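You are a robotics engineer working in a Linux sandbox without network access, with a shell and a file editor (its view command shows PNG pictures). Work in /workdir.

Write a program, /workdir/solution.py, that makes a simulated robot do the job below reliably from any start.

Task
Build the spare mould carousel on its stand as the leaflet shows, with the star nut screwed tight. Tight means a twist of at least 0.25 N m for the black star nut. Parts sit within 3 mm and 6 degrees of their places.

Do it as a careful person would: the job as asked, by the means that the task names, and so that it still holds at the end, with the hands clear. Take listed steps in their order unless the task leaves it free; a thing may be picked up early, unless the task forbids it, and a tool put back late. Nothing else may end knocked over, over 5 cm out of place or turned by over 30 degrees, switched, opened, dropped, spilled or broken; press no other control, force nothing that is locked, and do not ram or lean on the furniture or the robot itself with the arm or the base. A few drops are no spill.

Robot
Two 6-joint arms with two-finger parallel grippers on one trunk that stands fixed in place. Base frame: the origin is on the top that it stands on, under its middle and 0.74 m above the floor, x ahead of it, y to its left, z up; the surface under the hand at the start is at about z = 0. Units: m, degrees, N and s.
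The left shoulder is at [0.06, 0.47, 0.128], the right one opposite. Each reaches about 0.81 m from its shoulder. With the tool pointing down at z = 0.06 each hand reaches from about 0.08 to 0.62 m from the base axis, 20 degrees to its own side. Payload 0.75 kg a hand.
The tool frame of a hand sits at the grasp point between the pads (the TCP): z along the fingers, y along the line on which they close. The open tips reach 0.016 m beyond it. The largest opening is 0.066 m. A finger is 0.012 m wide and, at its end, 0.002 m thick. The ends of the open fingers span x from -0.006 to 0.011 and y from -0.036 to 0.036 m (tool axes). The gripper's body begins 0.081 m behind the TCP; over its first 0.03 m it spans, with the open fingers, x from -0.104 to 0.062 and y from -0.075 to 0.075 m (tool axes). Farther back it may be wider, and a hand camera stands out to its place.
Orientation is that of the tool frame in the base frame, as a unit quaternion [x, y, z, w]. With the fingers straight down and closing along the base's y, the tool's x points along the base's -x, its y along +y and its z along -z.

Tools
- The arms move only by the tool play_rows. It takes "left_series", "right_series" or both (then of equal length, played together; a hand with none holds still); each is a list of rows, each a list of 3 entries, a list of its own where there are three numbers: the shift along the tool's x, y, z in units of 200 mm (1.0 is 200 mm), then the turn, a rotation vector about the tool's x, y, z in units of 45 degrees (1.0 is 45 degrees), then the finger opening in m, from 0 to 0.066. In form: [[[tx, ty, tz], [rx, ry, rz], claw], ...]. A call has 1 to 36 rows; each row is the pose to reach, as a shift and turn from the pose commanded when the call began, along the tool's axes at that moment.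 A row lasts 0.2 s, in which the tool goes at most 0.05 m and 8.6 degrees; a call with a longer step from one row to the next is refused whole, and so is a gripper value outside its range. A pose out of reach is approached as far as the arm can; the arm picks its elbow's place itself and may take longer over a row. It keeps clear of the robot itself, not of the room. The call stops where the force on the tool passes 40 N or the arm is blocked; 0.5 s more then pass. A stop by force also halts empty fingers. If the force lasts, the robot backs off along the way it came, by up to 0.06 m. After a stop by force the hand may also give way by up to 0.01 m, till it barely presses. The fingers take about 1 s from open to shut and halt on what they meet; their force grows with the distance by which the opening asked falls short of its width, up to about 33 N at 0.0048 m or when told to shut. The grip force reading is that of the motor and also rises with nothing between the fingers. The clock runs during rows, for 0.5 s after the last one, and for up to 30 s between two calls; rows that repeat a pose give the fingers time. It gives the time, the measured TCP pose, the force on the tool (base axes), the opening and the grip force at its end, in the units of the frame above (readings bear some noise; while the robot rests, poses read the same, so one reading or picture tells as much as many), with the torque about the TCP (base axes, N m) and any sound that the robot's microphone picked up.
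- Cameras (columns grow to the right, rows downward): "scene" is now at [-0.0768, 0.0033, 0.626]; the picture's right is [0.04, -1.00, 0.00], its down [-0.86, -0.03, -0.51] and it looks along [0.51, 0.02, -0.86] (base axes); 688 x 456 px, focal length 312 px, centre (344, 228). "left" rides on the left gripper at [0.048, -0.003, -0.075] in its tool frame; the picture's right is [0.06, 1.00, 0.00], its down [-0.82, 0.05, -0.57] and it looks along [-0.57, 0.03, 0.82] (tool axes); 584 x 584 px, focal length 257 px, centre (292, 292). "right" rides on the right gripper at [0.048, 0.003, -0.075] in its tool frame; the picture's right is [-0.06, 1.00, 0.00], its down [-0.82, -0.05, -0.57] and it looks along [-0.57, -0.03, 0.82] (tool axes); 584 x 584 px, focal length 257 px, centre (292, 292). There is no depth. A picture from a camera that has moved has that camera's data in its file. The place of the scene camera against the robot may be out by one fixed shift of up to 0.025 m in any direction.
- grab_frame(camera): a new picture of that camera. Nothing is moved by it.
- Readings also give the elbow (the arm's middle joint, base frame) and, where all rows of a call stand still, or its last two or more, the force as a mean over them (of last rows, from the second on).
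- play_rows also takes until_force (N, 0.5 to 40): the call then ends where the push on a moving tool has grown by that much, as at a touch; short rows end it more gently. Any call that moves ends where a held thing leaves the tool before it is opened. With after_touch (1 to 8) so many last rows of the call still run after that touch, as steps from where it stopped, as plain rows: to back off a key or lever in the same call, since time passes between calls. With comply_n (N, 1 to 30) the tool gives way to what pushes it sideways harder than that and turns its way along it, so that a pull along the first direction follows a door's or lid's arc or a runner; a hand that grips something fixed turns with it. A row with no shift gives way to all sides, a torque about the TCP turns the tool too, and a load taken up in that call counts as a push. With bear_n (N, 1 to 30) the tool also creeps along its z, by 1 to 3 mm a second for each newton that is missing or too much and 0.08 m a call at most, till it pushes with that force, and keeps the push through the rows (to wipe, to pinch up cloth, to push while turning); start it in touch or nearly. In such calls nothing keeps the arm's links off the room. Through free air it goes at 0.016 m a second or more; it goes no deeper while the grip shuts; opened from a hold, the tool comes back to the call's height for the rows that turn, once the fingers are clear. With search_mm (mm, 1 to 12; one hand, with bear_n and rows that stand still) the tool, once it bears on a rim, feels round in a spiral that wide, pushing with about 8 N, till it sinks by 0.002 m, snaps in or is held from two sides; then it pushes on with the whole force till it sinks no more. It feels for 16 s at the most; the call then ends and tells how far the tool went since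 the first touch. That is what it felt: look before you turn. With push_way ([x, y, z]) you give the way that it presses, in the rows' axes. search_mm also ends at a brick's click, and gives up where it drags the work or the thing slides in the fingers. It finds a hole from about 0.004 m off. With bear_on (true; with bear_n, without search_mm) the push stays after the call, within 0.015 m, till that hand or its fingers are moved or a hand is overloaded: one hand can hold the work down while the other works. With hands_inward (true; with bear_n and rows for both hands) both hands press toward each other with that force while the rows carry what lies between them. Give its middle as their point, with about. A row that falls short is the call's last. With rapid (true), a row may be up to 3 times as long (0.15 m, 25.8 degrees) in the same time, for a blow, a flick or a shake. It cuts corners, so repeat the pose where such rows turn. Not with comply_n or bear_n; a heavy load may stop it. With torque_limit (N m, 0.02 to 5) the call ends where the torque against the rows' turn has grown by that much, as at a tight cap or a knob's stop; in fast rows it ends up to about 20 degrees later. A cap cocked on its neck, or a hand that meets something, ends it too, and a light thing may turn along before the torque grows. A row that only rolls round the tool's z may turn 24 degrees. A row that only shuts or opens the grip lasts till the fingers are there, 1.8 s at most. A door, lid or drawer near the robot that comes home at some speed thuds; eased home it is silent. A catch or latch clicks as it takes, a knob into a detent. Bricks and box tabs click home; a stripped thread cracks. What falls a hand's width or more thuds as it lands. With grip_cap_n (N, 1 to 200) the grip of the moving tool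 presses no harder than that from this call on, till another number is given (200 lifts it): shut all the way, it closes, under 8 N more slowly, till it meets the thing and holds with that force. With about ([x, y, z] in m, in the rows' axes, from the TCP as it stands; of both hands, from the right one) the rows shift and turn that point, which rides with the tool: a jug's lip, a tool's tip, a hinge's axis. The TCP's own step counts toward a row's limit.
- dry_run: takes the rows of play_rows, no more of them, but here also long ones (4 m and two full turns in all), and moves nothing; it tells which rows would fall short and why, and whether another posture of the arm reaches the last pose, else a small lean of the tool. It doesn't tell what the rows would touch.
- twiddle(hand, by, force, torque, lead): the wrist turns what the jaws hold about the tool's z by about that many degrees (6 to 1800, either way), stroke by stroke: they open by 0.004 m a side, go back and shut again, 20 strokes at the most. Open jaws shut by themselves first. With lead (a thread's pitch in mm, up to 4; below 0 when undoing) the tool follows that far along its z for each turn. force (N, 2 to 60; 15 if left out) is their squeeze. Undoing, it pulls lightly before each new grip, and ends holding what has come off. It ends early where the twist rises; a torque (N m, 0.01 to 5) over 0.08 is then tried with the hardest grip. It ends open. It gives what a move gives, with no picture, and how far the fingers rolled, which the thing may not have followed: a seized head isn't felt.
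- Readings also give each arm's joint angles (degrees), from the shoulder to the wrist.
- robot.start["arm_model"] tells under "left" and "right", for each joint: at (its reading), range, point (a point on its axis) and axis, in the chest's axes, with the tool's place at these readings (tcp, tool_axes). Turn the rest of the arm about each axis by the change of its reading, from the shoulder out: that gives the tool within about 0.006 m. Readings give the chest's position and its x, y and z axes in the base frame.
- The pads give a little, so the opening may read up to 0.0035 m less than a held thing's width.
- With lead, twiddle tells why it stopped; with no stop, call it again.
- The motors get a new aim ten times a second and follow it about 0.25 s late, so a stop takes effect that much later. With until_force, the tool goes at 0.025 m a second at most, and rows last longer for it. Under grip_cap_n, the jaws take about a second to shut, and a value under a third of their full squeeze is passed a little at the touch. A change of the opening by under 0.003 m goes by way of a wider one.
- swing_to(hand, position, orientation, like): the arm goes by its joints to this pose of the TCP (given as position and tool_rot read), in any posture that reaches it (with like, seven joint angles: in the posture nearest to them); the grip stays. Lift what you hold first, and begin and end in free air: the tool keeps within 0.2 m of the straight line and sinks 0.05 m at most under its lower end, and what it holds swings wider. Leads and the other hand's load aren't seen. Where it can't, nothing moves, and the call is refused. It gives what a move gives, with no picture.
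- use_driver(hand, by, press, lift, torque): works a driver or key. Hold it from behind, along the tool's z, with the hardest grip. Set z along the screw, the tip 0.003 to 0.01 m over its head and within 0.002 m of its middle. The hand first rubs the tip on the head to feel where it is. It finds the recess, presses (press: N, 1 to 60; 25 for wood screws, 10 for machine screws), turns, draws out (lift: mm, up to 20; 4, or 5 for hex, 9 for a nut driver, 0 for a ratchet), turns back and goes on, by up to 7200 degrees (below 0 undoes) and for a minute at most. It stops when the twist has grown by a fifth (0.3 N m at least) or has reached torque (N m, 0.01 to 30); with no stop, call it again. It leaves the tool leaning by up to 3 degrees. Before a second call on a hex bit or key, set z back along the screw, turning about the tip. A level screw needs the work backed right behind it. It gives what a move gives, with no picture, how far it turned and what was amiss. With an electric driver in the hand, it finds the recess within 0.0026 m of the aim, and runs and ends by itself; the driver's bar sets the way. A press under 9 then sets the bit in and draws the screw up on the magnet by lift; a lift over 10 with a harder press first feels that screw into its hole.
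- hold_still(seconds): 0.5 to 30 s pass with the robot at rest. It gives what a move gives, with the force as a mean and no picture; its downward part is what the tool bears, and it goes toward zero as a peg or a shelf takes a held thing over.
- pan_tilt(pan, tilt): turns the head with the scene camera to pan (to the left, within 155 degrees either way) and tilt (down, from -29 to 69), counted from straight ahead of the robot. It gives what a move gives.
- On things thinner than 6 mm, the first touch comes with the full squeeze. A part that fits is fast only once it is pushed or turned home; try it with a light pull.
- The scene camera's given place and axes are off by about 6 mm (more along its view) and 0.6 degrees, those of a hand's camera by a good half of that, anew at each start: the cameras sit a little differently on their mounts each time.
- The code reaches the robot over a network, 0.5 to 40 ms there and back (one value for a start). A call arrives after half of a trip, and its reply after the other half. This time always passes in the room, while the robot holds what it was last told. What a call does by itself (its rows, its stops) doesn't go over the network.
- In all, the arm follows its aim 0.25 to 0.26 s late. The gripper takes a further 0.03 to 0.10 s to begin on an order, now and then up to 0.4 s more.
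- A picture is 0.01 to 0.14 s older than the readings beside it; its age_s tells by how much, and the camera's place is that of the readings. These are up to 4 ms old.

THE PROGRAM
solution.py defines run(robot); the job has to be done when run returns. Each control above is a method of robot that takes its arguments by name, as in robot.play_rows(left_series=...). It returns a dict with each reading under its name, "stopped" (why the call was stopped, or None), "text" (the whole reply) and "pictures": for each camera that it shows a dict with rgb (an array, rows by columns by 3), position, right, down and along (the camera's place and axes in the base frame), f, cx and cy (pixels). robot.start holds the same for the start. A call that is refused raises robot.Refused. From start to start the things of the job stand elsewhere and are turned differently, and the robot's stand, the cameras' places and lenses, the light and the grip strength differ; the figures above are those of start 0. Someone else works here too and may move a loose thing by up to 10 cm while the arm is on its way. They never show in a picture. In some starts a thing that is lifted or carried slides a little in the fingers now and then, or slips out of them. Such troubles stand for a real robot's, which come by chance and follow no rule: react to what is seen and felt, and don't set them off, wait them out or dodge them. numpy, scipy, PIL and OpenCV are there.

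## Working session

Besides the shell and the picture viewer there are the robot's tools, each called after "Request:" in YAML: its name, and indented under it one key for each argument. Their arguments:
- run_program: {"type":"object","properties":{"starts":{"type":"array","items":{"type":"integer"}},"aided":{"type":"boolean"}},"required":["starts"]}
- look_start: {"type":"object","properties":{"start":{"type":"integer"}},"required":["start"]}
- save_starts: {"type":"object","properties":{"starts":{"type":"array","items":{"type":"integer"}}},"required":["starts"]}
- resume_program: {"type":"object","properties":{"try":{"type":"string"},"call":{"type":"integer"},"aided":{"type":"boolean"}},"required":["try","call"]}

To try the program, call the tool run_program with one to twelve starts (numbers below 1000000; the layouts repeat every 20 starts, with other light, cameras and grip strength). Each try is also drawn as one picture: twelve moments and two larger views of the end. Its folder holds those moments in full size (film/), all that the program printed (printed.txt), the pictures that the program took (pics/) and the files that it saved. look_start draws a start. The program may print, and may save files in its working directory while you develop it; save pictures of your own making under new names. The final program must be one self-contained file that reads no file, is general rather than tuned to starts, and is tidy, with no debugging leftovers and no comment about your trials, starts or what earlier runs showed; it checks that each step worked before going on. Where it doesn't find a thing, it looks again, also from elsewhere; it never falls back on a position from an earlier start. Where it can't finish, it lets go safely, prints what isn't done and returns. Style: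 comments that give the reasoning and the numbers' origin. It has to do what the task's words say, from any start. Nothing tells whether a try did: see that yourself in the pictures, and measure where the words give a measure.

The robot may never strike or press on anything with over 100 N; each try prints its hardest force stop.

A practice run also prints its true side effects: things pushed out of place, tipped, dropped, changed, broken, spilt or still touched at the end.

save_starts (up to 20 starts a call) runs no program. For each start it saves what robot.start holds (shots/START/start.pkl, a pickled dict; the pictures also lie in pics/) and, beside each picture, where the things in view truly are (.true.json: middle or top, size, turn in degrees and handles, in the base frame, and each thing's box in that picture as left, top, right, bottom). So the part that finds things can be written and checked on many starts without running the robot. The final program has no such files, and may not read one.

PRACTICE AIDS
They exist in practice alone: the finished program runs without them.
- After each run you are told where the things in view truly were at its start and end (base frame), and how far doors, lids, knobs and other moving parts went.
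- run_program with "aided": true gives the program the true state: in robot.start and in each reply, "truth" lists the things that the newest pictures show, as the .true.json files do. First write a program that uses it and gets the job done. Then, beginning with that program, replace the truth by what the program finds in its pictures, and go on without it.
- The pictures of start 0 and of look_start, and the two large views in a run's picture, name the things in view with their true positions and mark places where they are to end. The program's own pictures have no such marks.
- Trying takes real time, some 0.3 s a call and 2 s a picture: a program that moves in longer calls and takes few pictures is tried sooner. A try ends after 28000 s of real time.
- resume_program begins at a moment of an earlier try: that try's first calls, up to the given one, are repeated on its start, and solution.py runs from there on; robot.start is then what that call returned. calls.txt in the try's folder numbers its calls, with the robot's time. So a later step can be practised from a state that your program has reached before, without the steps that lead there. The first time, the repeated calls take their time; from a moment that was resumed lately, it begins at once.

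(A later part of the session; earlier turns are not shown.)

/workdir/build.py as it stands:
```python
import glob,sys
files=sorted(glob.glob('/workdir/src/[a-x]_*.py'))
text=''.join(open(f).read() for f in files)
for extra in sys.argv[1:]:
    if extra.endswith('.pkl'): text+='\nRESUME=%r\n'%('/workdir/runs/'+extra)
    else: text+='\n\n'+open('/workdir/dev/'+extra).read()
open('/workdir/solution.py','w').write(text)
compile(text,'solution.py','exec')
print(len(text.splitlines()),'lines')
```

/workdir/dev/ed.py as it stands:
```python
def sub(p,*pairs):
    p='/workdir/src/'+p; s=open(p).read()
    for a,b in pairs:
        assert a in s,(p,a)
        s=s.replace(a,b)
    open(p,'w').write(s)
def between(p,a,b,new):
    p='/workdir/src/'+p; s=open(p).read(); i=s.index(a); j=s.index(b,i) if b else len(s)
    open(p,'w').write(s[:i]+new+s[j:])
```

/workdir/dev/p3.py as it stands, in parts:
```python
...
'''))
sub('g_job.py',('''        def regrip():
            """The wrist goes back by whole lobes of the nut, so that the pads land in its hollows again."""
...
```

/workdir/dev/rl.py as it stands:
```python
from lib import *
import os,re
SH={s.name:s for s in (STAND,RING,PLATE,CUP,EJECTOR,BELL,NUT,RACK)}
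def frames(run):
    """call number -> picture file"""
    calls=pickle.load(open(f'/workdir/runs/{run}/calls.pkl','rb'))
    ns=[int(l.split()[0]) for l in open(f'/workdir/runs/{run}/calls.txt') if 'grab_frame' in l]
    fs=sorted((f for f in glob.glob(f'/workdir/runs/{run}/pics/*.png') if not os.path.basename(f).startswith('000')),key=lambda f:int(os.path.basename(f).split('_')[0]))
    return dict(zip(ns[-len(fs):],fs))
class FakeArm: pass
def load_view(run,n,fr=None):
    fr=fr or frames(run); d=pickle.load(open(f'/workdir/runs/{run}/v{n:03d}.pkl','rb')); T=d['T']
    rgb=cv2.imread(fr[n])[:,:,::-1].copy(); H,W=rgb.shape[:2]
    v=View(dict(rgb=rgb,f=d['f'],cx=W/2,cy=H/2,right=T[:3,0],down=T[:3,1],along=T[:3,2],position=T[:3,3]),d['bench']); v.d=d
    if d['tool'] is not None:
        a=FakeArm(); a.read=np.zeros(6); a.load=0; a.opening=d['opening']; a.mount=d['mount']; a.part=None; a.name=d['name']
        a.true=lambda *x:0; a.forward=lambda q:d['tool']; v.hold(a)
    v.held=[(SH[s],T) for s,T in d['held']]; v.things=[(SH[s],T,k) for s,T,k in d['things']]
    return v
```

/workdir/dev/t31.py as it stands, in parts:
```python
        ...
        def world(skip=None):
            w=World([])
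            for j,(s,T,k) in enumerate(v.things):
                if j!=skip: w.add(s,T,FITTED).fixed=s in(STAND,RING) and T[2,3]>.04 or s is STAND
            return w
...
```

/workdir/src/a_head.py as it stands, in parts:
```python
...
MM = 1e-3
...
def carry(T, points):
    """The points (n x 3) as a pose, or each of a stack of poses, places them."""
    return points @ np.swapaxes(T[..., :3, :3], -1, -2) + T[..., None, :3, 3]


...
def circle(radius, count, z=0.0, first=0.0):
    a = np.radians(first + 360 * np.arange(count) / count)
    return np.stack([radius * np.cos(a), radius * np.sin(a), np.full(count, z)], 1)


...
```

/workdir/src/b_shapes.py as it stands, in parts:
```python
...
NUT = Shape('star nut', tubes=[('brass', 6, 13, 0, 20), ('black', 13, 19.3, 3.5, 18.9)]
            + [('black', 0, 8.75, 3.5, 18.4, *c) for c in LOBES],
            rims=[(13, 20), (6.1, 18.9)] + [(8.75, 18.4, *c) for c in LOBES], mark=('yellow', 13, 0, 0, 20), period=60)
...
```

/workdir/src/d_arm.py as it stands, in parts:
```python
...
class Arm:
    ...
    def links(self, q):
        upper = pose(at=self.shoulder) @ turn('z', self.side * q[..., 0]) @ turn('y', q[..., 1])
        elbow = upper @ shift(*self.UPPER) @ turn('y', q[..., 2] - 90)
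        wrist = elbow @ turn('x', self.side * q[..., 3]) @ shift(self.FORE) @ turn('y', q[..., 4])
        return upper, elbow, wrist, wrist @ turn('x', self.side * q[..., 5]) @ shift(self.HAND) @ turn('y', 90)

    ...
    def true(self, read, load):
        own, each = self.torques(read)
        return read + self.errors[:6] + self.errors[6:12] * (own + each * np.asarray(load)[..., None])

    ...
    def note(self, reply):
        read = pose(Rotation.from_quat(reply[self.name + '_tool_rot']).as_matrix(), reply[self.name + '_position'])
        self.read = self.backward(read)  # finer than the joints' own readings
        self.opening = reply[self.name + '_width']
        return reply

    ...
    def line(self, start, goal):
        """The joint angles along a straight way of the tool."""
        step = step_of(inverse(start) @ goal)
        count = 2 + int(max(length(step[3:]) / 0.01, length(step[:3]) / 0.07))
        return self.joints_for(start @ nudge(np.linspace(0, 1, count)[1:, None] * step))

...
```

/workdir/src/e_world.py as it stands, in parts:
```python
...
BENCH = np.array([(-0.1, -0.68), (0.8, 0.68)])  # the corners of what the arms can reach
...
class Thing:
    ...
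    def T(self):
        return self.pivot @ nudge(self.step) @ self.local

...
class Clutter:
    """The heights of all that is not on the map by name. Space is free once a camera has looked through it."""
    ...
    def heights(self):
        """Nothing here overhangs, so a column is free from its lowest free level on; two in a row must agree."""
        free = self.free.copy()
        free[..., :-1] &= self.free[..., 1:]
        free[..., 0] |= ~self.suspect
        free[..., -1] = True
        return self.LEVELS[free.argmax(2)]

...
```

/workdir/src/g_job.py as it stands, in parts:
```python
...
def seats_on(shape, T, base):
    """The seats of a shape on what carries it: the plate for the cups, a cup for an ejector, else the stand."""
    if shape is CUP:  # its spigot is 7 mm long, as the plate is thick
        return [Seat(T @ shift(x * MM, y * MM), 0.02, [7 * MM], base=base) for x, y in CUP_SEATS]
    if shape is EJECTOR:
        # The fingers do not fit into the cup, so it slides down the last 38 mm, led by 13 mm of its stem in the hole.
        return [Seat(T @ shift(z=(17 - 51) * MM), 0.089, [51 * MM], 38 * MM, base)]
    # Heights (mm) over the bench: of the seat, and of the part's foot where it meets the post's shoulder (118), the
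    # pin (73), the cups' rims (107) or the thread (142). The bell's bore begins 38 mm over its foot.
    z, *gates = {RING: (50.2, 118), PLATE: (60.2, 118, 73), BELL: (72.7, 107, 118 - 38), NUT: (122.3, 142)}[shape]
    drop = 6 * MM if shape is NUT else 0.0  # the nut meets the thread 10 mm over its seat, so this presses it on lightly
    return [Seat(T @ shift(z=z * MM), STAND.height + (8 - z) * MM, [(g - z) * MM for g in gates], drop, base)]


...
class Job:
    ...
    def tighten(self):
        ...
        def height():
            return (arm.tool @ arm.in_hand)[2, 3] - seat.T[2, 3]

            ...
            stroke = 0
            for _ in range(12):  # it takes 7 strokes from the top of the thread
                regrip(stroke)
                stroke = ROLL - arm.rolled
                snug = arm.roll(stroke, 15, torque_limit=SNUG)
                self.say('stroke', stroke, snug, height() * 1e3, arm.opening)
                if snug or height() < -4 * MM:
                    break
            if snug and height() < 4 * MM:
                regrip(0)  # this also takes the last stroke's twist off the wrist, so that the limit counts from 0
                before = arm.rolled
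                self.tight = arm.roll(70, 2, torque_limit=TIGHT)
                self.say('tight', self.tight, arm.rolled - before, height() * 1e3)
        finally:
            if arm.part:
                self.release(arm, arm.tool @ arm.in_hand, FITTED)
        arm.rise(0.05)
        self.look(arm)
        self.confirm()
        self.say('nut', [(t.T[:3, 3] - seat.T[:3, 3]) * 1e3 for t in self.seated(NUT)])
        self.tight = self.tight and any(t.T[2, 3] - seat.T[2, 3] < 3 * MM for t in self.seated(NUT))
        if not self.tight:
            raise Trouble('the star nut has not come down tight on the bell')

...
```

```bash
cd /workdir; cut -c1-200 runs/015_start20/log.txt
```

```text
386 held (0.86, 0.81, array([ 0.41,  0.06, -0.13,  0.7 ,  1.4 , -1.03]))
386   look left step [0. 0. 0. 0. 0. 0.]  | map 15
387 sinks -0.5 [ 1.23 -0.98  1.67]
390   look left step [ 0.04 -0.   -0.   -0.01 -0.48  0.68] nu9/2 | map 16
390 placed True [-0.02  0.01  0.12  1.75 -1.49  0.21]
390 PLAN star nut [ 0.14 -0.    0.01] left tilt 0 cost 2.244 final
392   look left step [ 0.04  0.   -0.    0.05 -0.4   0.61] nu8/1 | map 16
392 pick star nut moved [-0.06  0.06  0.16] room 1.064
394 at [0.36 0.66 1.17]
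395 grip 0.0449
399 held (0.91, 0.91, array([-0.16,  0.18, -0.07,  0.06,  0.34,  0.15]))
399   look left step [-0.01 -0.02  0.04  0.36  0.63 -0.12] mo9/1 mo9/1 mo9/1 ej9/2 ej9/1 be9/1 | map 15
404 sinks 10.7 [ 0.15 -0.41 10.35]
405 sinks 5 [ 0.14 -0.41 10.47]
406    >> play_rows {'torque_limit': 0.2} None | left joints allow a turn about the tool's z of: [10.0, -340.0]
409   look left step [-0.01 -0.02 -0.04  0.21  0.36  0.36] mo9/1 mo9/1 mo9/1 mo9/1 mo9/1 ej10/2 ej9/1 ej10/1 ej10/2 be8/1 nu9/0 | map 16
409 placed True [-0.11  0.19  0.16  0.19  0.07 -0.24]
414   look left step [-0.01 -0.01 -0.03 -0.21  0.02 -0.24] mo9/1 mo9/1 mo9/1 mo9/1 mo9/2 ej10/1 ej10/1 ej10/2 ej10/3 be9/2 nu9/1 | map 16
414 pick star nut moved [-0.2   0.11 -0.38] room 1.726
417 at [-0.17  0.34 -1.23]
418 grip 0.0455
422    >> play_rows {'torque_limit': 0.2} None | left joints allow a turn about the tool's z of: [10.0, -340.0]
422 stroke 300.6 False 7.836 0.0447
426    >> play_rows {'torque_limit': 0.2} None | left joints allow a turn about the tool's z of: [10.0, -340.0]
426 stroke 300.2 False 7.334 0.0447
430    >> play_rows {'torque_limit': 0.2} None | left joints allow a turn about the tool's z of: [10.0, -340.0]
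430 stroke 299.9 False 5.542 0.0453
434    >> play_rows {'torque_limit': 0.2} None | left joints allow a turn about the tool's z of: [10.0, -340.0]
434 stroke 300 False 5.336 0.0447
438    >> play_rows {'torque_limit': 0.2} None | left joints allow a turn about the tool's z of: [10.0, -340.0]
438 stroke 300 False 4.343 0.0446
442    >> play_rows {'torque_limit': 0.2} None | left joints allow a turn about the tool's z of: [10.0, -340.0]
442 stroke 300 False 3.641 0.0456
446    >> play_rows {'torque_limit': 0.2} stopped in row 8 (left hand): the torque grew by the amount asked; the commanded pose is now the measured one | left joints allow a turn about the tool's z of
446 stroke 299.9 True 3.629 0.0452
450    >> play_rows {'torque_limit': 0.48} stopped in row 12 (left hand): the torque grew by the amount asked; the commanded pose is now the measured one | left joints allow a turn about the tool's z 
450 tight True 18.53 3.737
453   look left step [-0.04 -0.03 -0.02  0.13 -0.03 -0.13] mo9/1 mo9/1 mo9/1 mo9/0 mo9/1 ej9/1 ej9/1 ej10/1 be9/3 nu9/0 | map 15
453 nut [array([ 0.  , -0.66,  1.86])]
455 SEARCH ['ejector']
457   look left step [ 0.01  0.05 -0.03  0.07  0.15 -0.68] mo9/1 mo9/1 mo9/1 mo9/0 mo9/2 ej10/1 ej9/1 ej9/1 ej10/1 nu9/1 | map 16
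461   look right step [-0.09 -0.01 -0.02  0.05 -0.31 -0.03] ra10/1 mo9/1 mo9/2 mo10/1 be8/4 nu9/1 ej7/3 | map 16
461 PLAN ejector [ 0.4  -0.12  0.01] right tilt 90 cost 2.878 [ 0.19 -0.2   0.  ]
463   look right step [ 0.05 -0.01 -0.07  0.04 -0.3  -0.18] mo9/2 mo9/1 mo9/1 be7/3 ej6/1 | map 16
463 pick ejector moved [0.01 0.63 2.64] room 1.657
465 at [ 0.64  0.22 -0.99]
466 grip 0.0317
470 held (0.7, 0.72, array([ 0.49, -0.34,  0.01,  1.43,  0.27,  0.27]))
470   look right step [ 0.02  0.07  0.    0.2   0.21 -0.08] ra9/1 | map 15
471 sinks -0.5 [-0.34 -1.08  0.39]
474   look right step [-0.    0.04  0.    0.12  0.17  0.07] ra9/1 ej4/0 | map 16
474 placed True [ 1.55 -0.66 -0.24  0.55  1.45 -0.55]
474 PLAN ejector [ 0.22 -0.2   0.01] right tilt 35 cost 2.979 final
476   look right step [-0.02  0.04  0.05  0.25  0.13 -0.06] ej8/3 | map 16
476 pick ejector moved [ 0.18  0.14 -0.17] room 1.035
478 at [-0.2  -0.35 -1.13]
479 grip 0.0315
482 held (0.9, 0.5, array([-0.38, -0.7 ,  0.18,  0.69, -0.59,  0.03]))
482   look right step [ 0.06 -0.01  0.13 -0.08  0.02 -0.28] mo9/1 mo9/2 mo9/1 mo9/1 be9/3 nu8/0 | map 15
486 sinks 42 [ 0.14  0.82 45.26]
487 sinks 37 [-0.31  0.63 37.46]
490   look right step [ 0.04  0.01  0.09 -0.09 -0.09  0.01] mo9/1 mo9/2 mo9/0 mo9/1 be9/2 nu8/0 ej8/0 | map 16
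490 placed True [-0.24  0.08  5.83  0.4   0.42  0.2 ]
491 [-0.13 -0.13  0.41 -0.34 -0.84  3.67  0.    0.03 -0.02 -0.19  0.11  0.  ] [ 0.06 -0.05 -0.15 -0.06  0.03  0.1 ] [0.1  0.63 0.43 0.14 0.21 0.08]
491 [-0.06 -0.12  0.14  0.8  -1.43  0.07  0.    0.01 -0.03 -0.02 -0.01  0.  ] [ 0.13  0.22 -0.   -0.12 -0.2   0.13] [0.16 0.69 0.31 0.1  0.15 0.09]
491 cpu 27.31 time 1216
```

View /workdir/runs/015_start20/film.png

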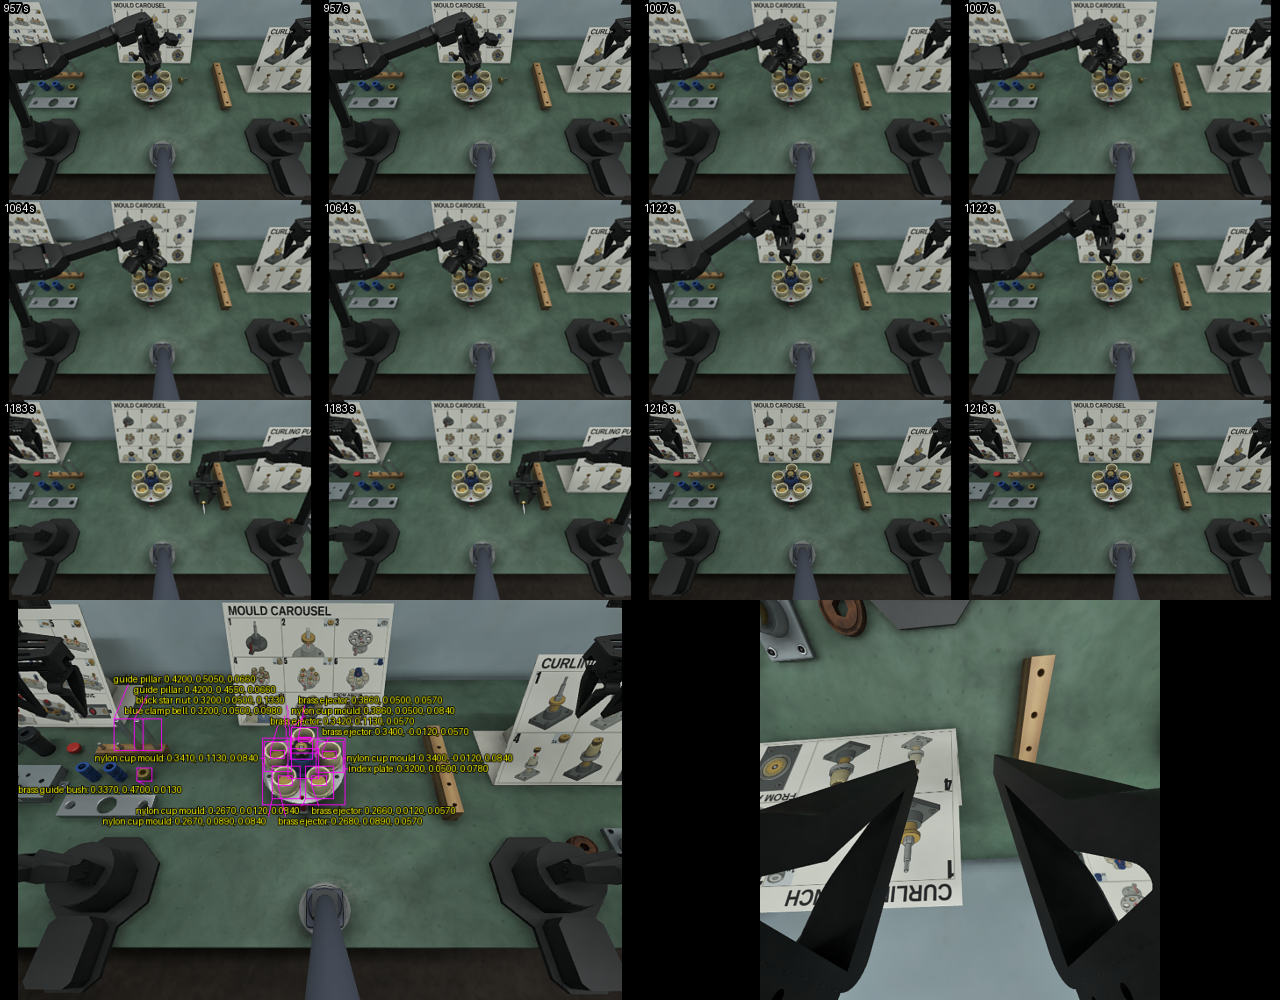

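```bash
cd /workdir/dev; python3 - <<'EOF'
from ed import *
sub('g_job.py',("if snug and height() < 4 * MM:","if snug and height() < 6.5 * MM:  # the hand lags the nut by up to 3 mm"),
("t.T[2, 3] - seat.T[2, 3] < 3 * MM for t","t.T[2, 3] - seat.T[2, 3] < 4 * MM for t"),
("BELL: (72.7, 107, 118 - 38), NUT: (122.3, 142)","BELL: (73, 107, 118 - 38), NUT: (122.8, 142)"))
EOF
cd ..; python3 build.py dbg.py
```

```text
2041 lines
```

Request:
run_program:
  starts: [43,47,51,54]
  aided: true

```text
start 43: the program ran to its end; ended at 974 s after 405 calls; force stops 0; side effects: none; picture: runs/016_start43/film.png
truly, at the start (base frame, m): brass thrust ring middle [0.517, 0.287, 0.005], turned -71.0 degrees; index plate middle [0.153, 0.227, 0.019], turned -105.0 degrees; nylon cup mould middle [0.132, 0.023, 0.024], turned 113.0 degrees; brass ejector middle [0.209, -0.16, 0.011], turned 81.0 degrees; nylon cup mould middle [0.297, -0.421, 0.024], turned 115.0 degrees; brass ejector middle [0.139, -0.081, 0.011], turned 10.0 degrees; nylon cup mould middle [0.39, -0.117, 0.024], turned -8.0 degrees; brass ejector middle [0.449, -0.407, 0.011], turned 109.0 degrees; nylon cup mould middle [0.319, -0.267, 0.024], turned -56.0 degrees; brass ejector middle [0.215, -0.414, 0.011], turned -125.0 degrees; nylon cup mould middle [0.383, 0.041, 0.024], turned 179.0 degrees; brass ejector middle [0.295, -0.163, 0.011], turned -161.0 degrees; blue clamp bell middle [0.469, -0.281, 0.025], turned 141.0 degrees; black star nut middle [0.352, 0.228, 0.01], turned -31.0 degrees; guide pillar middle [0.37, 0.455, 0.066], turned -90.0 degrees; guide pillar middle [0.37, 0.405, 0.066], turned -90.0 degrees
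truly, at the end (base frame, m): index plate middle [0.27, 0.0, 0.078], turned -90.0 degrees; nylon cup mould middle [0.217, 0.039, 0.083], turned 114.0 degrees; brass ejector middle [0.29, 0.063, 0.057], turned 167.0 degrees; nylon cup mould middle [0.336, -0.001, 0.084], turned -128.0 degrees; brass ejector middle [0.217, 0.039, 0.057], turned 160.0 degrees; nylon cup mould middle [0.217, -0.038, 0.083], turned -28.0 degrees; brass ejector middle [0.291, -0.063, 0.057], turned -127.0 degrees; nylon cup mould middle [0.29, -0.063, 0.084], turned -35.0 degrees; brass ejector middle [0.217, -0.039, 0.057], turned 174.0 degrees; nylon cup mould middle [0.291, 0.063, 0.084], turned 150.0 degrees; brass ejector middle [0.337, -0.001, 0.057], turned 159.0 degrees; blue clamp bell middle [0.27, 0.0, 0.098], turned -160.0 degrees; black star nut middle [0.27, 0.0, 0.133], turned 103.0 degrees; guide pillar middle [0.37, 0.455, 0.066], turned -90.0 degrees; guide pillar middle [0.37, 0.405, 0.066], turned -90.0 degrees; blue die spring middle [0.287, 0.49, 0.025], turned -90.0 degrees
The carousel is built and its nut is tight.

start 47: the program ran to its end; ended at 911 s after 387 calls; force stops 0; side effects: curl leaflet was pushed out of place; picture: runs/016_start47/film.png
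truly, at the start (base frame, m): brass thrust ring middle [0.348, 0.373, 0.005], turned 176.0 degrees; index plate middle [0.162, 0.216, 0.019], turned 118.0 degrees; nylon cup mould middle [0.052, -0.225, 0.024], turned -22.0 degrees; brass ejector middle [0.564, -0.369, 0.011], turned -43.0 degrees; nylon cup mould middle [0.2, -0.162, 0.024], turned -91.0 degrees; brass ejector middle [0.286, -0.104, 0.011], turned 78.0 degrees; nylon cup mould middle [0.124, 0.011, 0.024], turned -133.0 degrees; brass ejector middle [0.365, 0.002, 0.016], turned 11.0 degrees; nylon cup mould middle [0.196, -0.377, 0.024], turned -5.0 degrees; brass ejector middle [0.09, -0.106, 0.011], turned 114.0 degrees; nylon cup mould middle [0.611, -0.207, 0.024], turned -141.0 degrees; brass ejector middle [0.339, -0.187, 0.011], turned -138.0 degrees; blue clamp bell middle [0.434, -0.149, 0.025], turned 116.0 degrees; black star nut middle [0.348, 0.163, 0.01], turned -45.0 degrees; carousel leaflet middle [0.616, 0.084, 0.133], turned -89.0 degrees; guide pillar middle [0.42, 0.455, 0.066], turned -90.0 degrees
truly, at the end (base frame, m): index plate middle [0.32, 0.05, 0.078], turned 126.0 degrees; nylon cup mould middle [0.266, 0.011, 0.084], turned -46.0 degrees; brass ejector middle [0.34, -0.013, 0.057], turned 82.0 degrees; nylon cup mould middle [0.386, 0.049, 0.084], turned -125.0 degrees; brass ejector middle [0.266, 0.089, 0.057], turned 112.0 degrees; nylon cup mould middle [0.266, 0.089, 0.083], turned -101.0 degrees; brass ejector middle [0.34, 0.112, 0.057], turned 152.0 degrees; nylon cup mould middle [0.34, 0.112, 0.084], turned 150.0 degrees; brass ejector middle [0.266, 0.011, 0.057], turned 86.0 degrees; nylon cup mould middle [0.34, -0.013, 0.084], turned -76.0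 degrees; brass ejector middle [0.386, 0.049, 0.057], turned 167.0 degrees; blue clamp bell middle [0.32, 0.05, 0.098], turned 121.0 degrees; black star nut middle [0.32, 0.05, 0.133], turned 36.0 degrees; guide pillar middle [0.42, 0.455, 0.066], turned -90.0 degrees; guide pillar middle [0.42, 0.505, 0.066], turned -90.0 degrees; brass guide bush middle [0.337, 0.47, 0.013], turned -90.0 degrees
Trying again: the right arm stopped: stopped in row 6 (right hand): the arm was blocked (forearm on something outside); the commanded pose is now the measured one.
Trying again: the right arm stopped: stopped in row 4 (right hand): the arm was blocked (forearm on something outside); the commanded pose is now the measured one.
The carousel is built and its nut is tight.

start 51: the program ran to its end; ended at 1201 s after 464 calls; force stops 0; side effects: none; picture: runs/016_start51/film.png
truly, at the start (base frame, m): brass thrust ring middle [0.499, 0.435, 0.005], turned -94.0 degrees; index plate middle [0.183, 0.172, 0.019], turned 98.0 degrees; nylon cup mould middle [0.315, -0.163, 0.024], turned -165.0 degrees; brass ejector middle [0.41, -0.234, 0.011], turned 117.0 degrees; nylon cup mould middle [0.019, -0.264, 0.024], turned -100.0 degrees; brass ejector middle [0.577, -0.338, 0.011], turned 178.0 degrees; nylon cup mould middle [0.409, -0.036, 0.024], turned 100.0 degrees; brass ejector middle [0.155, -0.002, 0.011], turned -76.0 degrees; nylon cup mould middle [0.159, -0.238, 0.024], turned -32.0 degrees; brass ejector middle [0.303, -0.279, 0.029], turned -171.0 degrees; nylon cup mould middle [0.427, 0.054, 0.024], turned -97.0 degrees; brass ejector middle [0.595, -0.195, 0.011], turned 10.0 degrees; blue clamp bell middle [0.243, -0.414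, 0.025], turned -87.0 degrees; black star nut middle [0.347, 0.252, 0.01], turned 83.0 degrees; carousel leaflet middle [0.59, 0.102, 0.133], turned -89.0 degrees
truly, at the end (base frame, m): index plate middle [0.32, 0.05, 0.078], turned 126.0 degrees; nylon cup mould middle [0.266, 0.088, 0.084], turned -91.0 degrees; brass ejector middle [0.266, 0.011, 0.057], turned -142.0 degrees; nylon cup mould middle [0.386, 0.051, 0.083], turned 158.0 degrees; brass ejector middle [0.341, -0.013, 0.057], turned -125.0 degrees; nylon cup mould middle [0.267, 0.011, 0.084], turned 59.0 degrees; brass ejector middle [0.266, 0.088, 0.057], turned -142.0 degrees; nylon cup mould middle [0.34, 0.112, 0.083], turned -69.0 degrees; brass ejector middle [0.34, 0.113, 0.057], turned -39.0 degrees; nylon cup mould middle [0.341, -0.013, 0.084], turned -145.0 degrees; brass ejector middle [0.387, 0.051, 0.057], turned 157.0 degrees; blue clamp bell middle [0.32, 0.05, 0.098], turned 64.0 degrees; black star nut middle [0.32, 0.05, 0.133], turned 171.0 degrees; guide pillar middle [0.42, 0.455, 0.066], turned -90.0 degrees; guide pillar middle [0.42, 0.505, 0.066], turned -90.0 degrees; brass guide bush middle [0.337, 0.47, 0.013], turned -90.0 degrees
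Trying again: the cup mould is not where it was.
Trying again: there is no room at the ejector.
Trying again: the ejector is not where it was.
Trying again: there is no way to take the ejector.
Trying again: there is no way to take the ejector.
Trying again: the ejector is not where it was.
Trying again: there is no way to take the ejector.
Trying again: the ejector is not where it was.
Trying again: the ejector is not where it was.
Trying again: the ejector does not show clearly in the fingers.
Trying again: the ejector is not where it was.
The carousel is built and its nut is tight.

start 54: the program ran to its end; ended at 938 s after 390 calls; force stops 0; side effects: none; picture: runs/016_start54/film.png
truly, at the start (base frame, m): brass thrust ring middle [0.485, 0.36, 0.005], turned -162.0 degrees; index plate middle [0.164, 0.24, 0.019], turned 104.0 degrees; nylon cup mould middle [0.407, 0.099, 0.024], turned -105.0 degrees; brass ejector middle [0.105, -0.329, 0.011], turned -167.0 degrees; nylon cup mould middle [0.241, -0.138, 0.024], turned 101.0 degrees; brass ejector middle [0.616, -0.236, 0.011], turned -58.0 degrees; nylon cup mould middle [0.355, -0.372, 0.024], turned 34.0 degrees; brass ejector middle [0.346, -0.122, 0.011], turned 55.0 degrees; nylon cup mould middle [0.25, -0.417, 0.024], turned 103.0 degrees; brass ejector middle [0.404, -0.033, 0.011], turned 46.0 degrees; nylon cup mould middle [0.054, -0.114, 0.024], turned -109.0 degrees; brass ejector middle [0.334, -0.032, 0.016], turned 5.0 degrees; blue clamp bell middle [0.166, -0.01, 0.025], turned 89.0 degrees; black star nut middle [0.447, 0.2, 0.01], turned 100.0 degrees; carousel leaflet middle [0.614, 0.05, 0.133], turned -90.0 degrees
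truly, at the end (base frame, m): index plate middle [0.32, 0.05, 0.078], turned 126.0 degrees; nylon cup mould middle [0.341, 0.112, 0.083], turned -100.0 degrees; brass ejector middle [0.387, 0.049, 0.057], turned 140.0 degrees; nylon cup mould middle [0.267, 0.089, 0.083], turned 119.0 degrees; brass ejector middle [0.266, 0.011, 0.057], turned 94.0 degrees; nylon cup mould middle [0.386, 0.05, 0.084], turned -144.0 degrees; brass ejector middle [0.34, -0.014, 0.057], turned 151.0 degrees; nylon cup mould middle [0.34, -0.013, 0.084], turned 166.0 degrees; brass ejector middle [0.34, 0.112, 0.057], turned 117.0 degrees; nylon cup mould middle [0.267, 0.011, 0.084], turned -127.0 degrees; brass ejector middle [0.268, 0.089, 0.057], turned 143.0 degrees; blue clamp bell middle [0.32, 0.05, 0.098], turned 79.0 degrees; black star nut middle [0.32, 0.05, 0.133], turned -68.0 degrees; guide pillar middle [0.42, 0.455, 0.066], turned -90.0 degrees; guide pillar middle [0.42, 0.505, 0.066], turned -90.0 degrees; brass guide bush middle [0.337, 0.47, 0.013], turned -90.0 degrees
Trying again: no free way.
The carousel is built and its nut is tight.
```

```bash
cd /workdir; for s in 43 47 51 54; do echo == $s; grep -E 'PLAN|TROUBLE|SEARCH|STRUCK|placed F|tight|nut \[a|cpu|REFUSED' runs/016_start$s/log.txt | cut -c1-130; done
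```

```text
== 43
 26 PLAN cup mould [0.38 0.04 0.02] left tilt 15 cost 0.9306 [0.54 0.4  0.  ]
 39 PLAN thrust ring [0.52 0.29 0.  ] left tilt 25 cost 3.593 final
 58 PLAN index plate [0.15 0.23 0.02] left tilt 15 cost 0.3618 final
 85 PLAN cup mould [0.13 0.02 0.02] left tilt 15 cost 0.3366 final
101 PLAN cup mould [ 0.32 -0.27  0.02] right tilt 15 cost 0.5694 final
120 PLAN cup mould [0.54 0.4  0.02] left tilt 15 cost 0.5623 final
143 PLAN cup mould [ 0.39 -0.12  0.02] right tilt 15 cost 0.9256 final
158 PLAN cup mould [ 0.3  -0.42  0.02] right tilt -15 cost 2.127 final
174 PLAN ejector [ 0.21 -0.16  0.01] right tilt 45 cost 1.406 final
193 PLAN ejector [ 0.14 -0.08  0.01] right tilt 35 cost 1.631 final
214 PLAN ejector [ 0.45 -0.41  0.01] right tilt 65 cost 1.676 final
233 placed False [0. 0. 0. 0. 0. 0.]
235 PLAN ejector [ 0.29 -0.17  0.01] right tilt 90 cost 2.85 [ 0.12 -0.27  0.  ]
249 PLAN cup mould [ 0.29 -0.06  0.08] right tilt 30 cost 2.715 final
264 PLAN ejector [ 0.12 -0.24  0.01] right tilt 35 cost 2.976 final
279 PLAN ejector [ 0.22 -0.42  0.01] right tilt 100 cost 8.669 [ 0.12 -0.3   0.  ]
293 PLAN ejector [ 0.1  -0.28  0.01] right tilt 35 cost 3.02 final
312 PLAN clamp bell [ 0.47 -0.28  0.02] right tilt 15 cost 0.7924 final
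334 PLAN star nut [0.35 0.23 0.01] left tilt 0 cost 0.6303 final
399 tight True 19.82 4.219
402 nut [array([-0.34, -0.27,  1.67])]
405 cpu 165 time 974
== 47
 25 PLAN ejector [0.37 0.   0.01] right tilt 65 cost 2.329 [ 0.42 -0.26  0.  ]
 42 PLAN star nut [0.35 0.16 0.01] left tilt 0 cost 0.511 [0.36 0.24 0.  ]
 56 PLAN thrust ring [0.35 0.37 0.  ] left tilt 12 cost 2.494 final
 72 PLAN index plate [0.16 0.22 0.02] left tilt 0 cost 0.271 final
 90 PLAN cup mould [0.12 0.01 0.02] left tilt 15 cost 0.2554 final
106 PLAN cup mould [ 0.2  -0.16  0.02] left tilt 30 cost 0.5341 final
121 PLAN cup mould [ 0.05 -0.23  0.02] right tilt 15 cost 0.5698 final
139 PLAN cup mould [ 0.61 -0.21  0.02] right tilt 30 cost 0.534 final
152 PLAN cup mould [ 0.2  -0.38  0.02] right tilt 30 cost 3.813 final
179 PLAN ejector [ 0.4  -0.24  0.01] right tilt 45 cost 1.177 final
195 PLAN ejector [ 0.34 -0.19  0.01] right tilt 45 cost 1.354 final
212 PLAN ejector [ 0.29 -0.11  0.01] right tilt 55 cost 1.625 final
229 placed False [ 0.  0.  0.  0. -0.  0.]
232 PLAN ejector [ 0.09 -0.11  0.01] left tilt 65 cost 2.367 final
250 placed False [0. 0. 0. 0. 0. 0.]
252 PLAN ejector [ 0.56 -0.37  0.01] right tilt -55 cost 6.264 final
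259 TROUBLE the right arm stopped: stopped in row 6 (right hand): the arm was blocked (forearm on something outside); the commande
261 PLAN ejector [ 0.57 -0.37  0.01] right tilt 90 cost 3.284 [ 0.34 -0.22  0.  ]
270 TROUBLE the right arm stopped: stopped in row 4 (right hand): the arm was blocked (forearm on something outside); the commande
272 PLAN ejector [ 0.57 -0.37  0.01] right tilt -55 cost 8.762 final
296 PLAN clamp bell [ 0.44 -0.15  0.02] right tilt 30 cost 1.09 final
321 PLAN star nut [0.36 0.24 0.01] left tilt 0 cost 0.5312 final
381 tight True 18.29 1.242
384 nut [array([ 0.09, -0.02,  0.83])]
387 cpu 145.7 time 910.8
== 51
 28 SEARCH ['thrust ring']
 37 PLAN cup mould [ 0.41 -0.04  0.02] right tilt 15 cost 0.7684 [ 0.42 -0.14  0.  ]
 50 PLAN cup mould [0.43 0.05 0.02] left tilt -15 cost 1.508 [0.34 0.36 0.  ]
 54 TROUBLE the cup mould is not where it was
 59 PLAN cup mould [ 0.43 -0.01  0.02] right tilt -15 cost 2.057 [ 0.18 -0.1   0.  ]
 73 PLAN thrust ring [0.5  0.43 0.01] left tilt 12 cost 2.974 final
 96 PLAN index plate [0.18 0.17 0.02] left tilt 0 cost 0.2648 final
115 PLAN cup mould [ 0.18 -0.1   0.02] left tilt 15 cost 0.2378 final
135 PLAN cup mould [ 0.42 -0.14  0.02] right tilt 15 cost 0.5522 final
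151 PLAN cup mould [ 0.31 -0.16  0.02] right tilt 15 cost 0.7726 final
169 PLAN cup mould [ 0.15 -0.24  0.02] left tilt 45 cost 1.447 final
187 PLAN cup mould [ 0.01 -0.26  0.02] right tilt 30 cost 3.082 final
205 PLAN ejector [ 0.59 -0.2   0.01] right tilt 35 cost 1.258 final
227 PLAN ejector [ 0.3  -0.29  0.03] right tilt 20 cost 1.317 final
229 TROUBLE there is no room at the ejector
229 PLAN ejector [ 0.41 -0.24  0.01] right tilt 55 cost 1.618 final
249 placed False [0. 0. 0. 0. 0. 0.]
251 PLAN ejector [ 0.57 -0.34  0.01] right tilt 65 cost 1.883 final
270 placed False [0. 0. 0. 0. 0. 0.]
272 PLAN ejector [ 0.3  -0.28  0.03] right tilt 20 cost 5.187 final
276 TROUBLE the ejector is not where it was
276 SEARCH ['ejector']
281 PLAN ejector [ 0.15 -0.    0.01] right tilt 90 cost 3.304 [ 0.12 -0.31  0.  ]
295 PLAN ejector [ 0.12 -0.28  0.01] right tilt 35 cost 2.92 final
313 TROUBLE there is no way to take the ejector
315 TROUBLE there is no way to take the ejector
315 PLAN ejector [ 0.3  -0.29  0.02] right tilt 45 cost 5.176 final
318 TROUBLE the ejector is not where it was
318 SEARCH ['ejector']
325 TROUBLE there is no way to take the ejector
325 PLAN ejector [ 0.3  -0.29  0.03] right tilt 35 cost 2.613 final
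327 TROUBLE the ejector is not where it was
327 SEARCH ['ejector']
331 PLAN ejector [ 0.3  -0.29  0.02] right tilt -35 cost 6.765 final
333 TROUBLE the ejector is not where it was
333 SEARCH ['ejector']
337 PLAN ejector [ 0.3  -0.29  0.02] right tilt -45 cost 9.369 final
346 TROUBLE the ejector does not show clearly in the fingers
356 placed False [0. 0. 0. 0. 0. 0.]
359 PLAN ejector [0.11 0.21 0.01] left tilt 65 cost 1.961 final
361 TROUBLE the ejector is not where it was
361 SEARCH ['ejector']
365 PLAN ejector [0.11 0.21 0.01] left tilt -35 cost 4.811 final
381 PLAN clamp bell [ 0.24 -0.41  0.02] right tilt 30 cost 1.517 final
400 PLAN star nut [0.35 0.25 0.01] left tilt 0 cost 0.5313 final
458 tight True 12.67 2.513
461 nut [array([-0.59, -0.23,  2.18])]
464 cpu 238.1 time 1201
== 54
 26 PLAN cup mould [0.41 0.1  0.02] left tilt 15 cost 0.7269 [0.36 0.28 0.  ]
 41 PLAN ejector [ 0.41 -0.03  0.01] right tilt 55 cost 1.851 [ 0.31 -0.22  0.  ]
 57 PLAN ejector [ 0.34 -0.03  0.02] right tilt 65 cost 1.979 [ 0.23 -0.22  0.  ]
 70 PLAN star nut [0.45 0.2  0.01] left tilt 45 cost 4.424 [0.44 0.3  0.  ]
 79 TROUBLE no free way
 85 PLAN thrust ring [0.49 0.36 0.  ] left tilt 12 cost 2.434 final
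101 PLAN index plate [0.17 0.24 0.02] left tilt 0 cost 0.2761 final
120 PLAN cup mould [0.36 0.28 0.02] left tilt 15 cost 0.2666 final
134 PLAN cup mould [ 0.24 -0.14  0.02] left tilt 30 cost 0.4724 final
151 PLAN cup mould [ 0.06 -0.11  0.02] right tilt 15 cost 0.5766 final
171 PLAN cup mould [ 0.25 -0.42  0.02] right tilt 15 cost 0.3685 final
189 PLAN cup mould [ 0.36 -0.37  0.02] right tilt 30 cost 3.644 final
208 PLAN ejector [ 0.11 -0.33  0.01] right tilt 35 cost 0.9356 final
227 PLAN ejector [ 0.26 -0.22  0.01] right tilt 35 cost 0.9828 final
247 PLAN ejector [ 0.34 -0.22  0.01] right tilt 35 cost 1.086 final
268 PLAN ejector [ 0.35 -0.12  0.01] right tilt 35 cost 1.11 final
285 PLAN ejector [ 0.62 -0.24  0.01] right tilt 45 cost 1.936 final
305 PLAN clamp bell [ 0.17 -0.01  0.02] left tilt 15 cost 1.038 final
324 PLAN star nut [0.44 0.2  0.01] left tilt 0 cost 1.559 final
384 tight True 12.4 2.509
387 nut [array([-0.44, -0.17,  1.47])]
390 cpu 153.1 time 938.2
```

View /workdir/runs/016_start47/film.png

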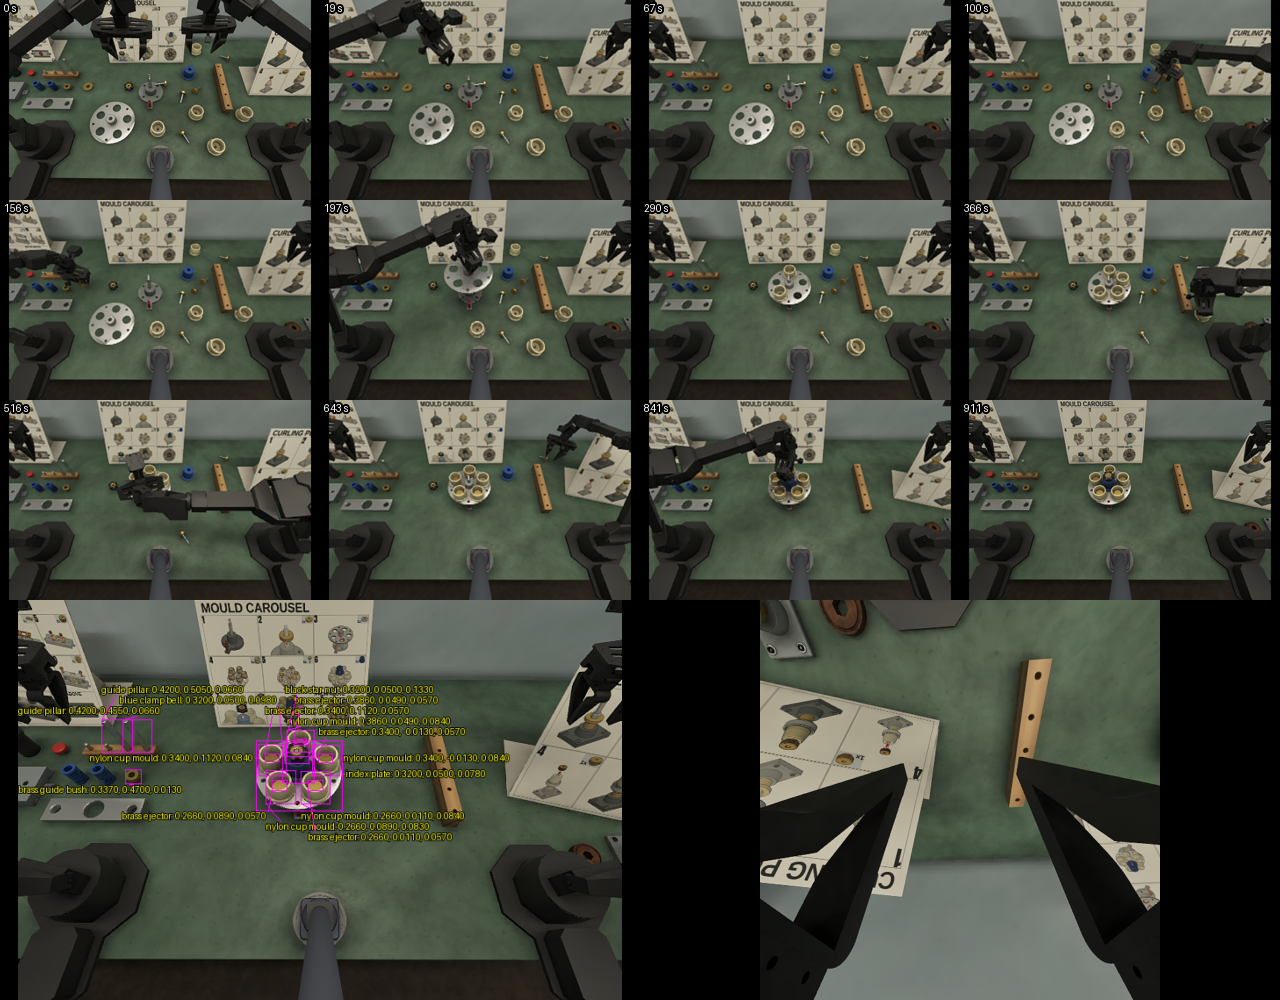

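```bash
cd /workdir; awk '$1>=250 && $1<=296' runs/016_start47/log.txt | cut -c1-220; ls runs/016_start47/film; cd dev; cat > t33.py <<'EOF'
from rl import *
import gzip,sys
src=open('/workdir/dev/dbg.py').read()
def load(path):
    class R: 
        class Refused(Exception): pass
    class U(pickle.Unpickler):
        def persistent_load(s,k): return R if k=='@robot' else Clutter().points if k=='@points' else None if k=='@none' else globals()[k]
        def find_class(s,m,n): return globals()[n] if n in globals() and isinstance(globals()[n],type) else super().find_class(m,n)
    return U(gzip.open('/workdir/runs/'+path,'rb')).load()
def calls(run): return pickle.load(open(f'/workdir/runs/{run}/calls.pkl','rb'))
def clutter_pic(job,k=5):
    h=job.world.clutter.heights(); im=cv2.applyColorMap((np.sqrt(h/.29)*255).astype(np.uint8),cv2.COLORMAP_JET); im[h==0]=0
    im=cv2.resize(im,None,fx=k,fy=k,interpolation=cv2.INTER_NEAREST)
    def px(p): return tuple((((p[:2]-BENCH[0])/Clutter.CELL+.5)*k).astype(int)[::-1].tolist())
    for t in job.world.things:
        for p in carry(t.T,t.shape.hull): cv2.circle(im,px(p),1,(255,255,255))
    return im,px
if __name__=='__main__':
    np.set_printoptions(precision=3)
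    job=load('016_start47/s252.pkl'); im,px=clutter_pic(job); arm=job.arms[1]
    for i,(n,k,r) in enumerate(calls('016_start47'),1):
        if 252<i<290 and 'right_position' in r:
            arm.note(r); u,e,w,t=arm.links(arm.true(arm.read,0)); print(i,n,'elbow',e[:3,3],'wrist',w[:3,3],'tool',t[:3,3],arm.read.round(),bool(r['stopped']))
            if r['stopped']:
                for a,b in((u,e),(e,w),(w,t)): cv2.line(im,px(a[:3,3]),px(b[:3,3]),(255,0,255),2)
    cv2.imwrite('/workdir/view/a.png',im[::-1,::-1])
EOF
python3 t33.py
```

```text
250   look left step [-0.06  0.06  0.07 -0.79 -0.32  0.22] mo9/1 mo9/2 mo9/1 mo10/1 mo9/2 | map 16
250 placed False [0. 0. 0. 0. 0. 0.]
252   look left step [-0.12  0.04 -0.1  -0.42 -0.52 -0.51] pl9/2 mo9/1 mo9/1 mo7/5 mo9/1 mo9/1 ej10/0 ej9/0 ej10/1 ej9/0 | map 16
252 PLAN ejector [ 0.56 -0.37  0.01] right tilt -55 cost 6.264 final
255   look right step [ 0.05  0.04 -0.    0.6  -0.25 -0.36] ra9/2 ej8/1 | map 16
255 pick ejector moved [ 1.91 -1.36  0.54] room 1.168
259    >> play_rows {} stopped in row 6 (right hand): the arm was blocked (forearm on something outside); the commanded pose is now the measured one | right joints allow a turn about the tool's z of: [230.0, -110.0] / th
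259 TROUBLE the right arm stopped: stopped in row 6 (right hand): the arm was blocked (forearm on something outside); the commanded pose is now the measured one
261 PLAN ejector [ 0.57 -0.37  0.01] right tilt 90 cost 3.284 [ 0.34 -0.22  0.  ]
264   look right step [-0.02 -0.02 -0.01 -0.18  0.36 -0.18] ej6/1 | map 16
264 pick ejector moved [ 0.12 -0.03  0.25] room 1.965
270    >> play_rows {} stopped in row 4 (right hand): the arm was blocked (forearm on something outside); the commanded pose is now the measured one | right joints allow a turn about the tool's z of: [30.0, -310.0] / the
270 TROUBLE the right arm stopped: stopped in row 4 (right hand): the arm was blocked (forearm on something outside); the commanded pose is now the measured one
272 PLAN ejector [ 0.57 -0.37  0.01] right tilt -55 cost 8.762 final
275   look right step [ 0.02  0.03  0.    0.32 -0.44  0.07] ej8/3 | map 16
275 pick ejector moved [ 0.22 -0.05  0.51] room 1.202
284 at [ 0.03 -0.17 -2.23]
285 grip 0.032
289 held (0.79, 0.45, array([-0.05,  0.04,  0.02,  0.91, -0.45, -0.75]))
289   look right step [-0.13 -0.   -0.01 -1.21 -0.35  0.19] mo8/2 mo9/1 ej9/0 | map 15
292 sinks 42 [-0.96 -0.16 40.94]
293 sinks 37 [-0.7  -0.58 36.68]
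296   look right step [-0.06 -0.01 -0.03 -0.94 -0.18  0.22] mo9/2 mo9/1 mo9/2 ej9/1 ej10/0 | map 16
296 placed True [-0.01  0.03  0.07  0.11  0.03 -0.33]
296 PLAN clamp bell [ 0.44 -0.15  0.02] right tilt 30 cost 1.09 final
00_0s.png
01_19s.png
02_67s.png
03_100s.png
04_156s.png
05_197s.png
06_290s.png
07_366s.png
08_516s.png
09_643s.png
10_841s.png
11_911s.pngTraceback (most recent call last):
  File "/workdir/dev/t33.py", line 21, in <module>
    job=load('016_start47/s252.pkl'); im,px=clutter_pic(job); arm=job.arms[1]
  File "/workdir/dev/t33.py", line 10, in load
    return U(gzip.open('/workdir/runs/'+path,'rb')).load()
             ~~~~~~~~~^^^^^^^^^^^^^^^^^^^^^^^^^^^^
    binary_file = GzipFile(filename, gz_mode, compresslevel)
    fileobj = self.myfileobj = builtins.open(filename, mode or 'rb')
                               ~~~~~~~~~~~~~^^^^^^^^^^^^^^^^^^^^^^^^
FileNotFoundError: [Errno 2] No such file or directory: '/workdir/runs/016_start47/s252.pkl'
```

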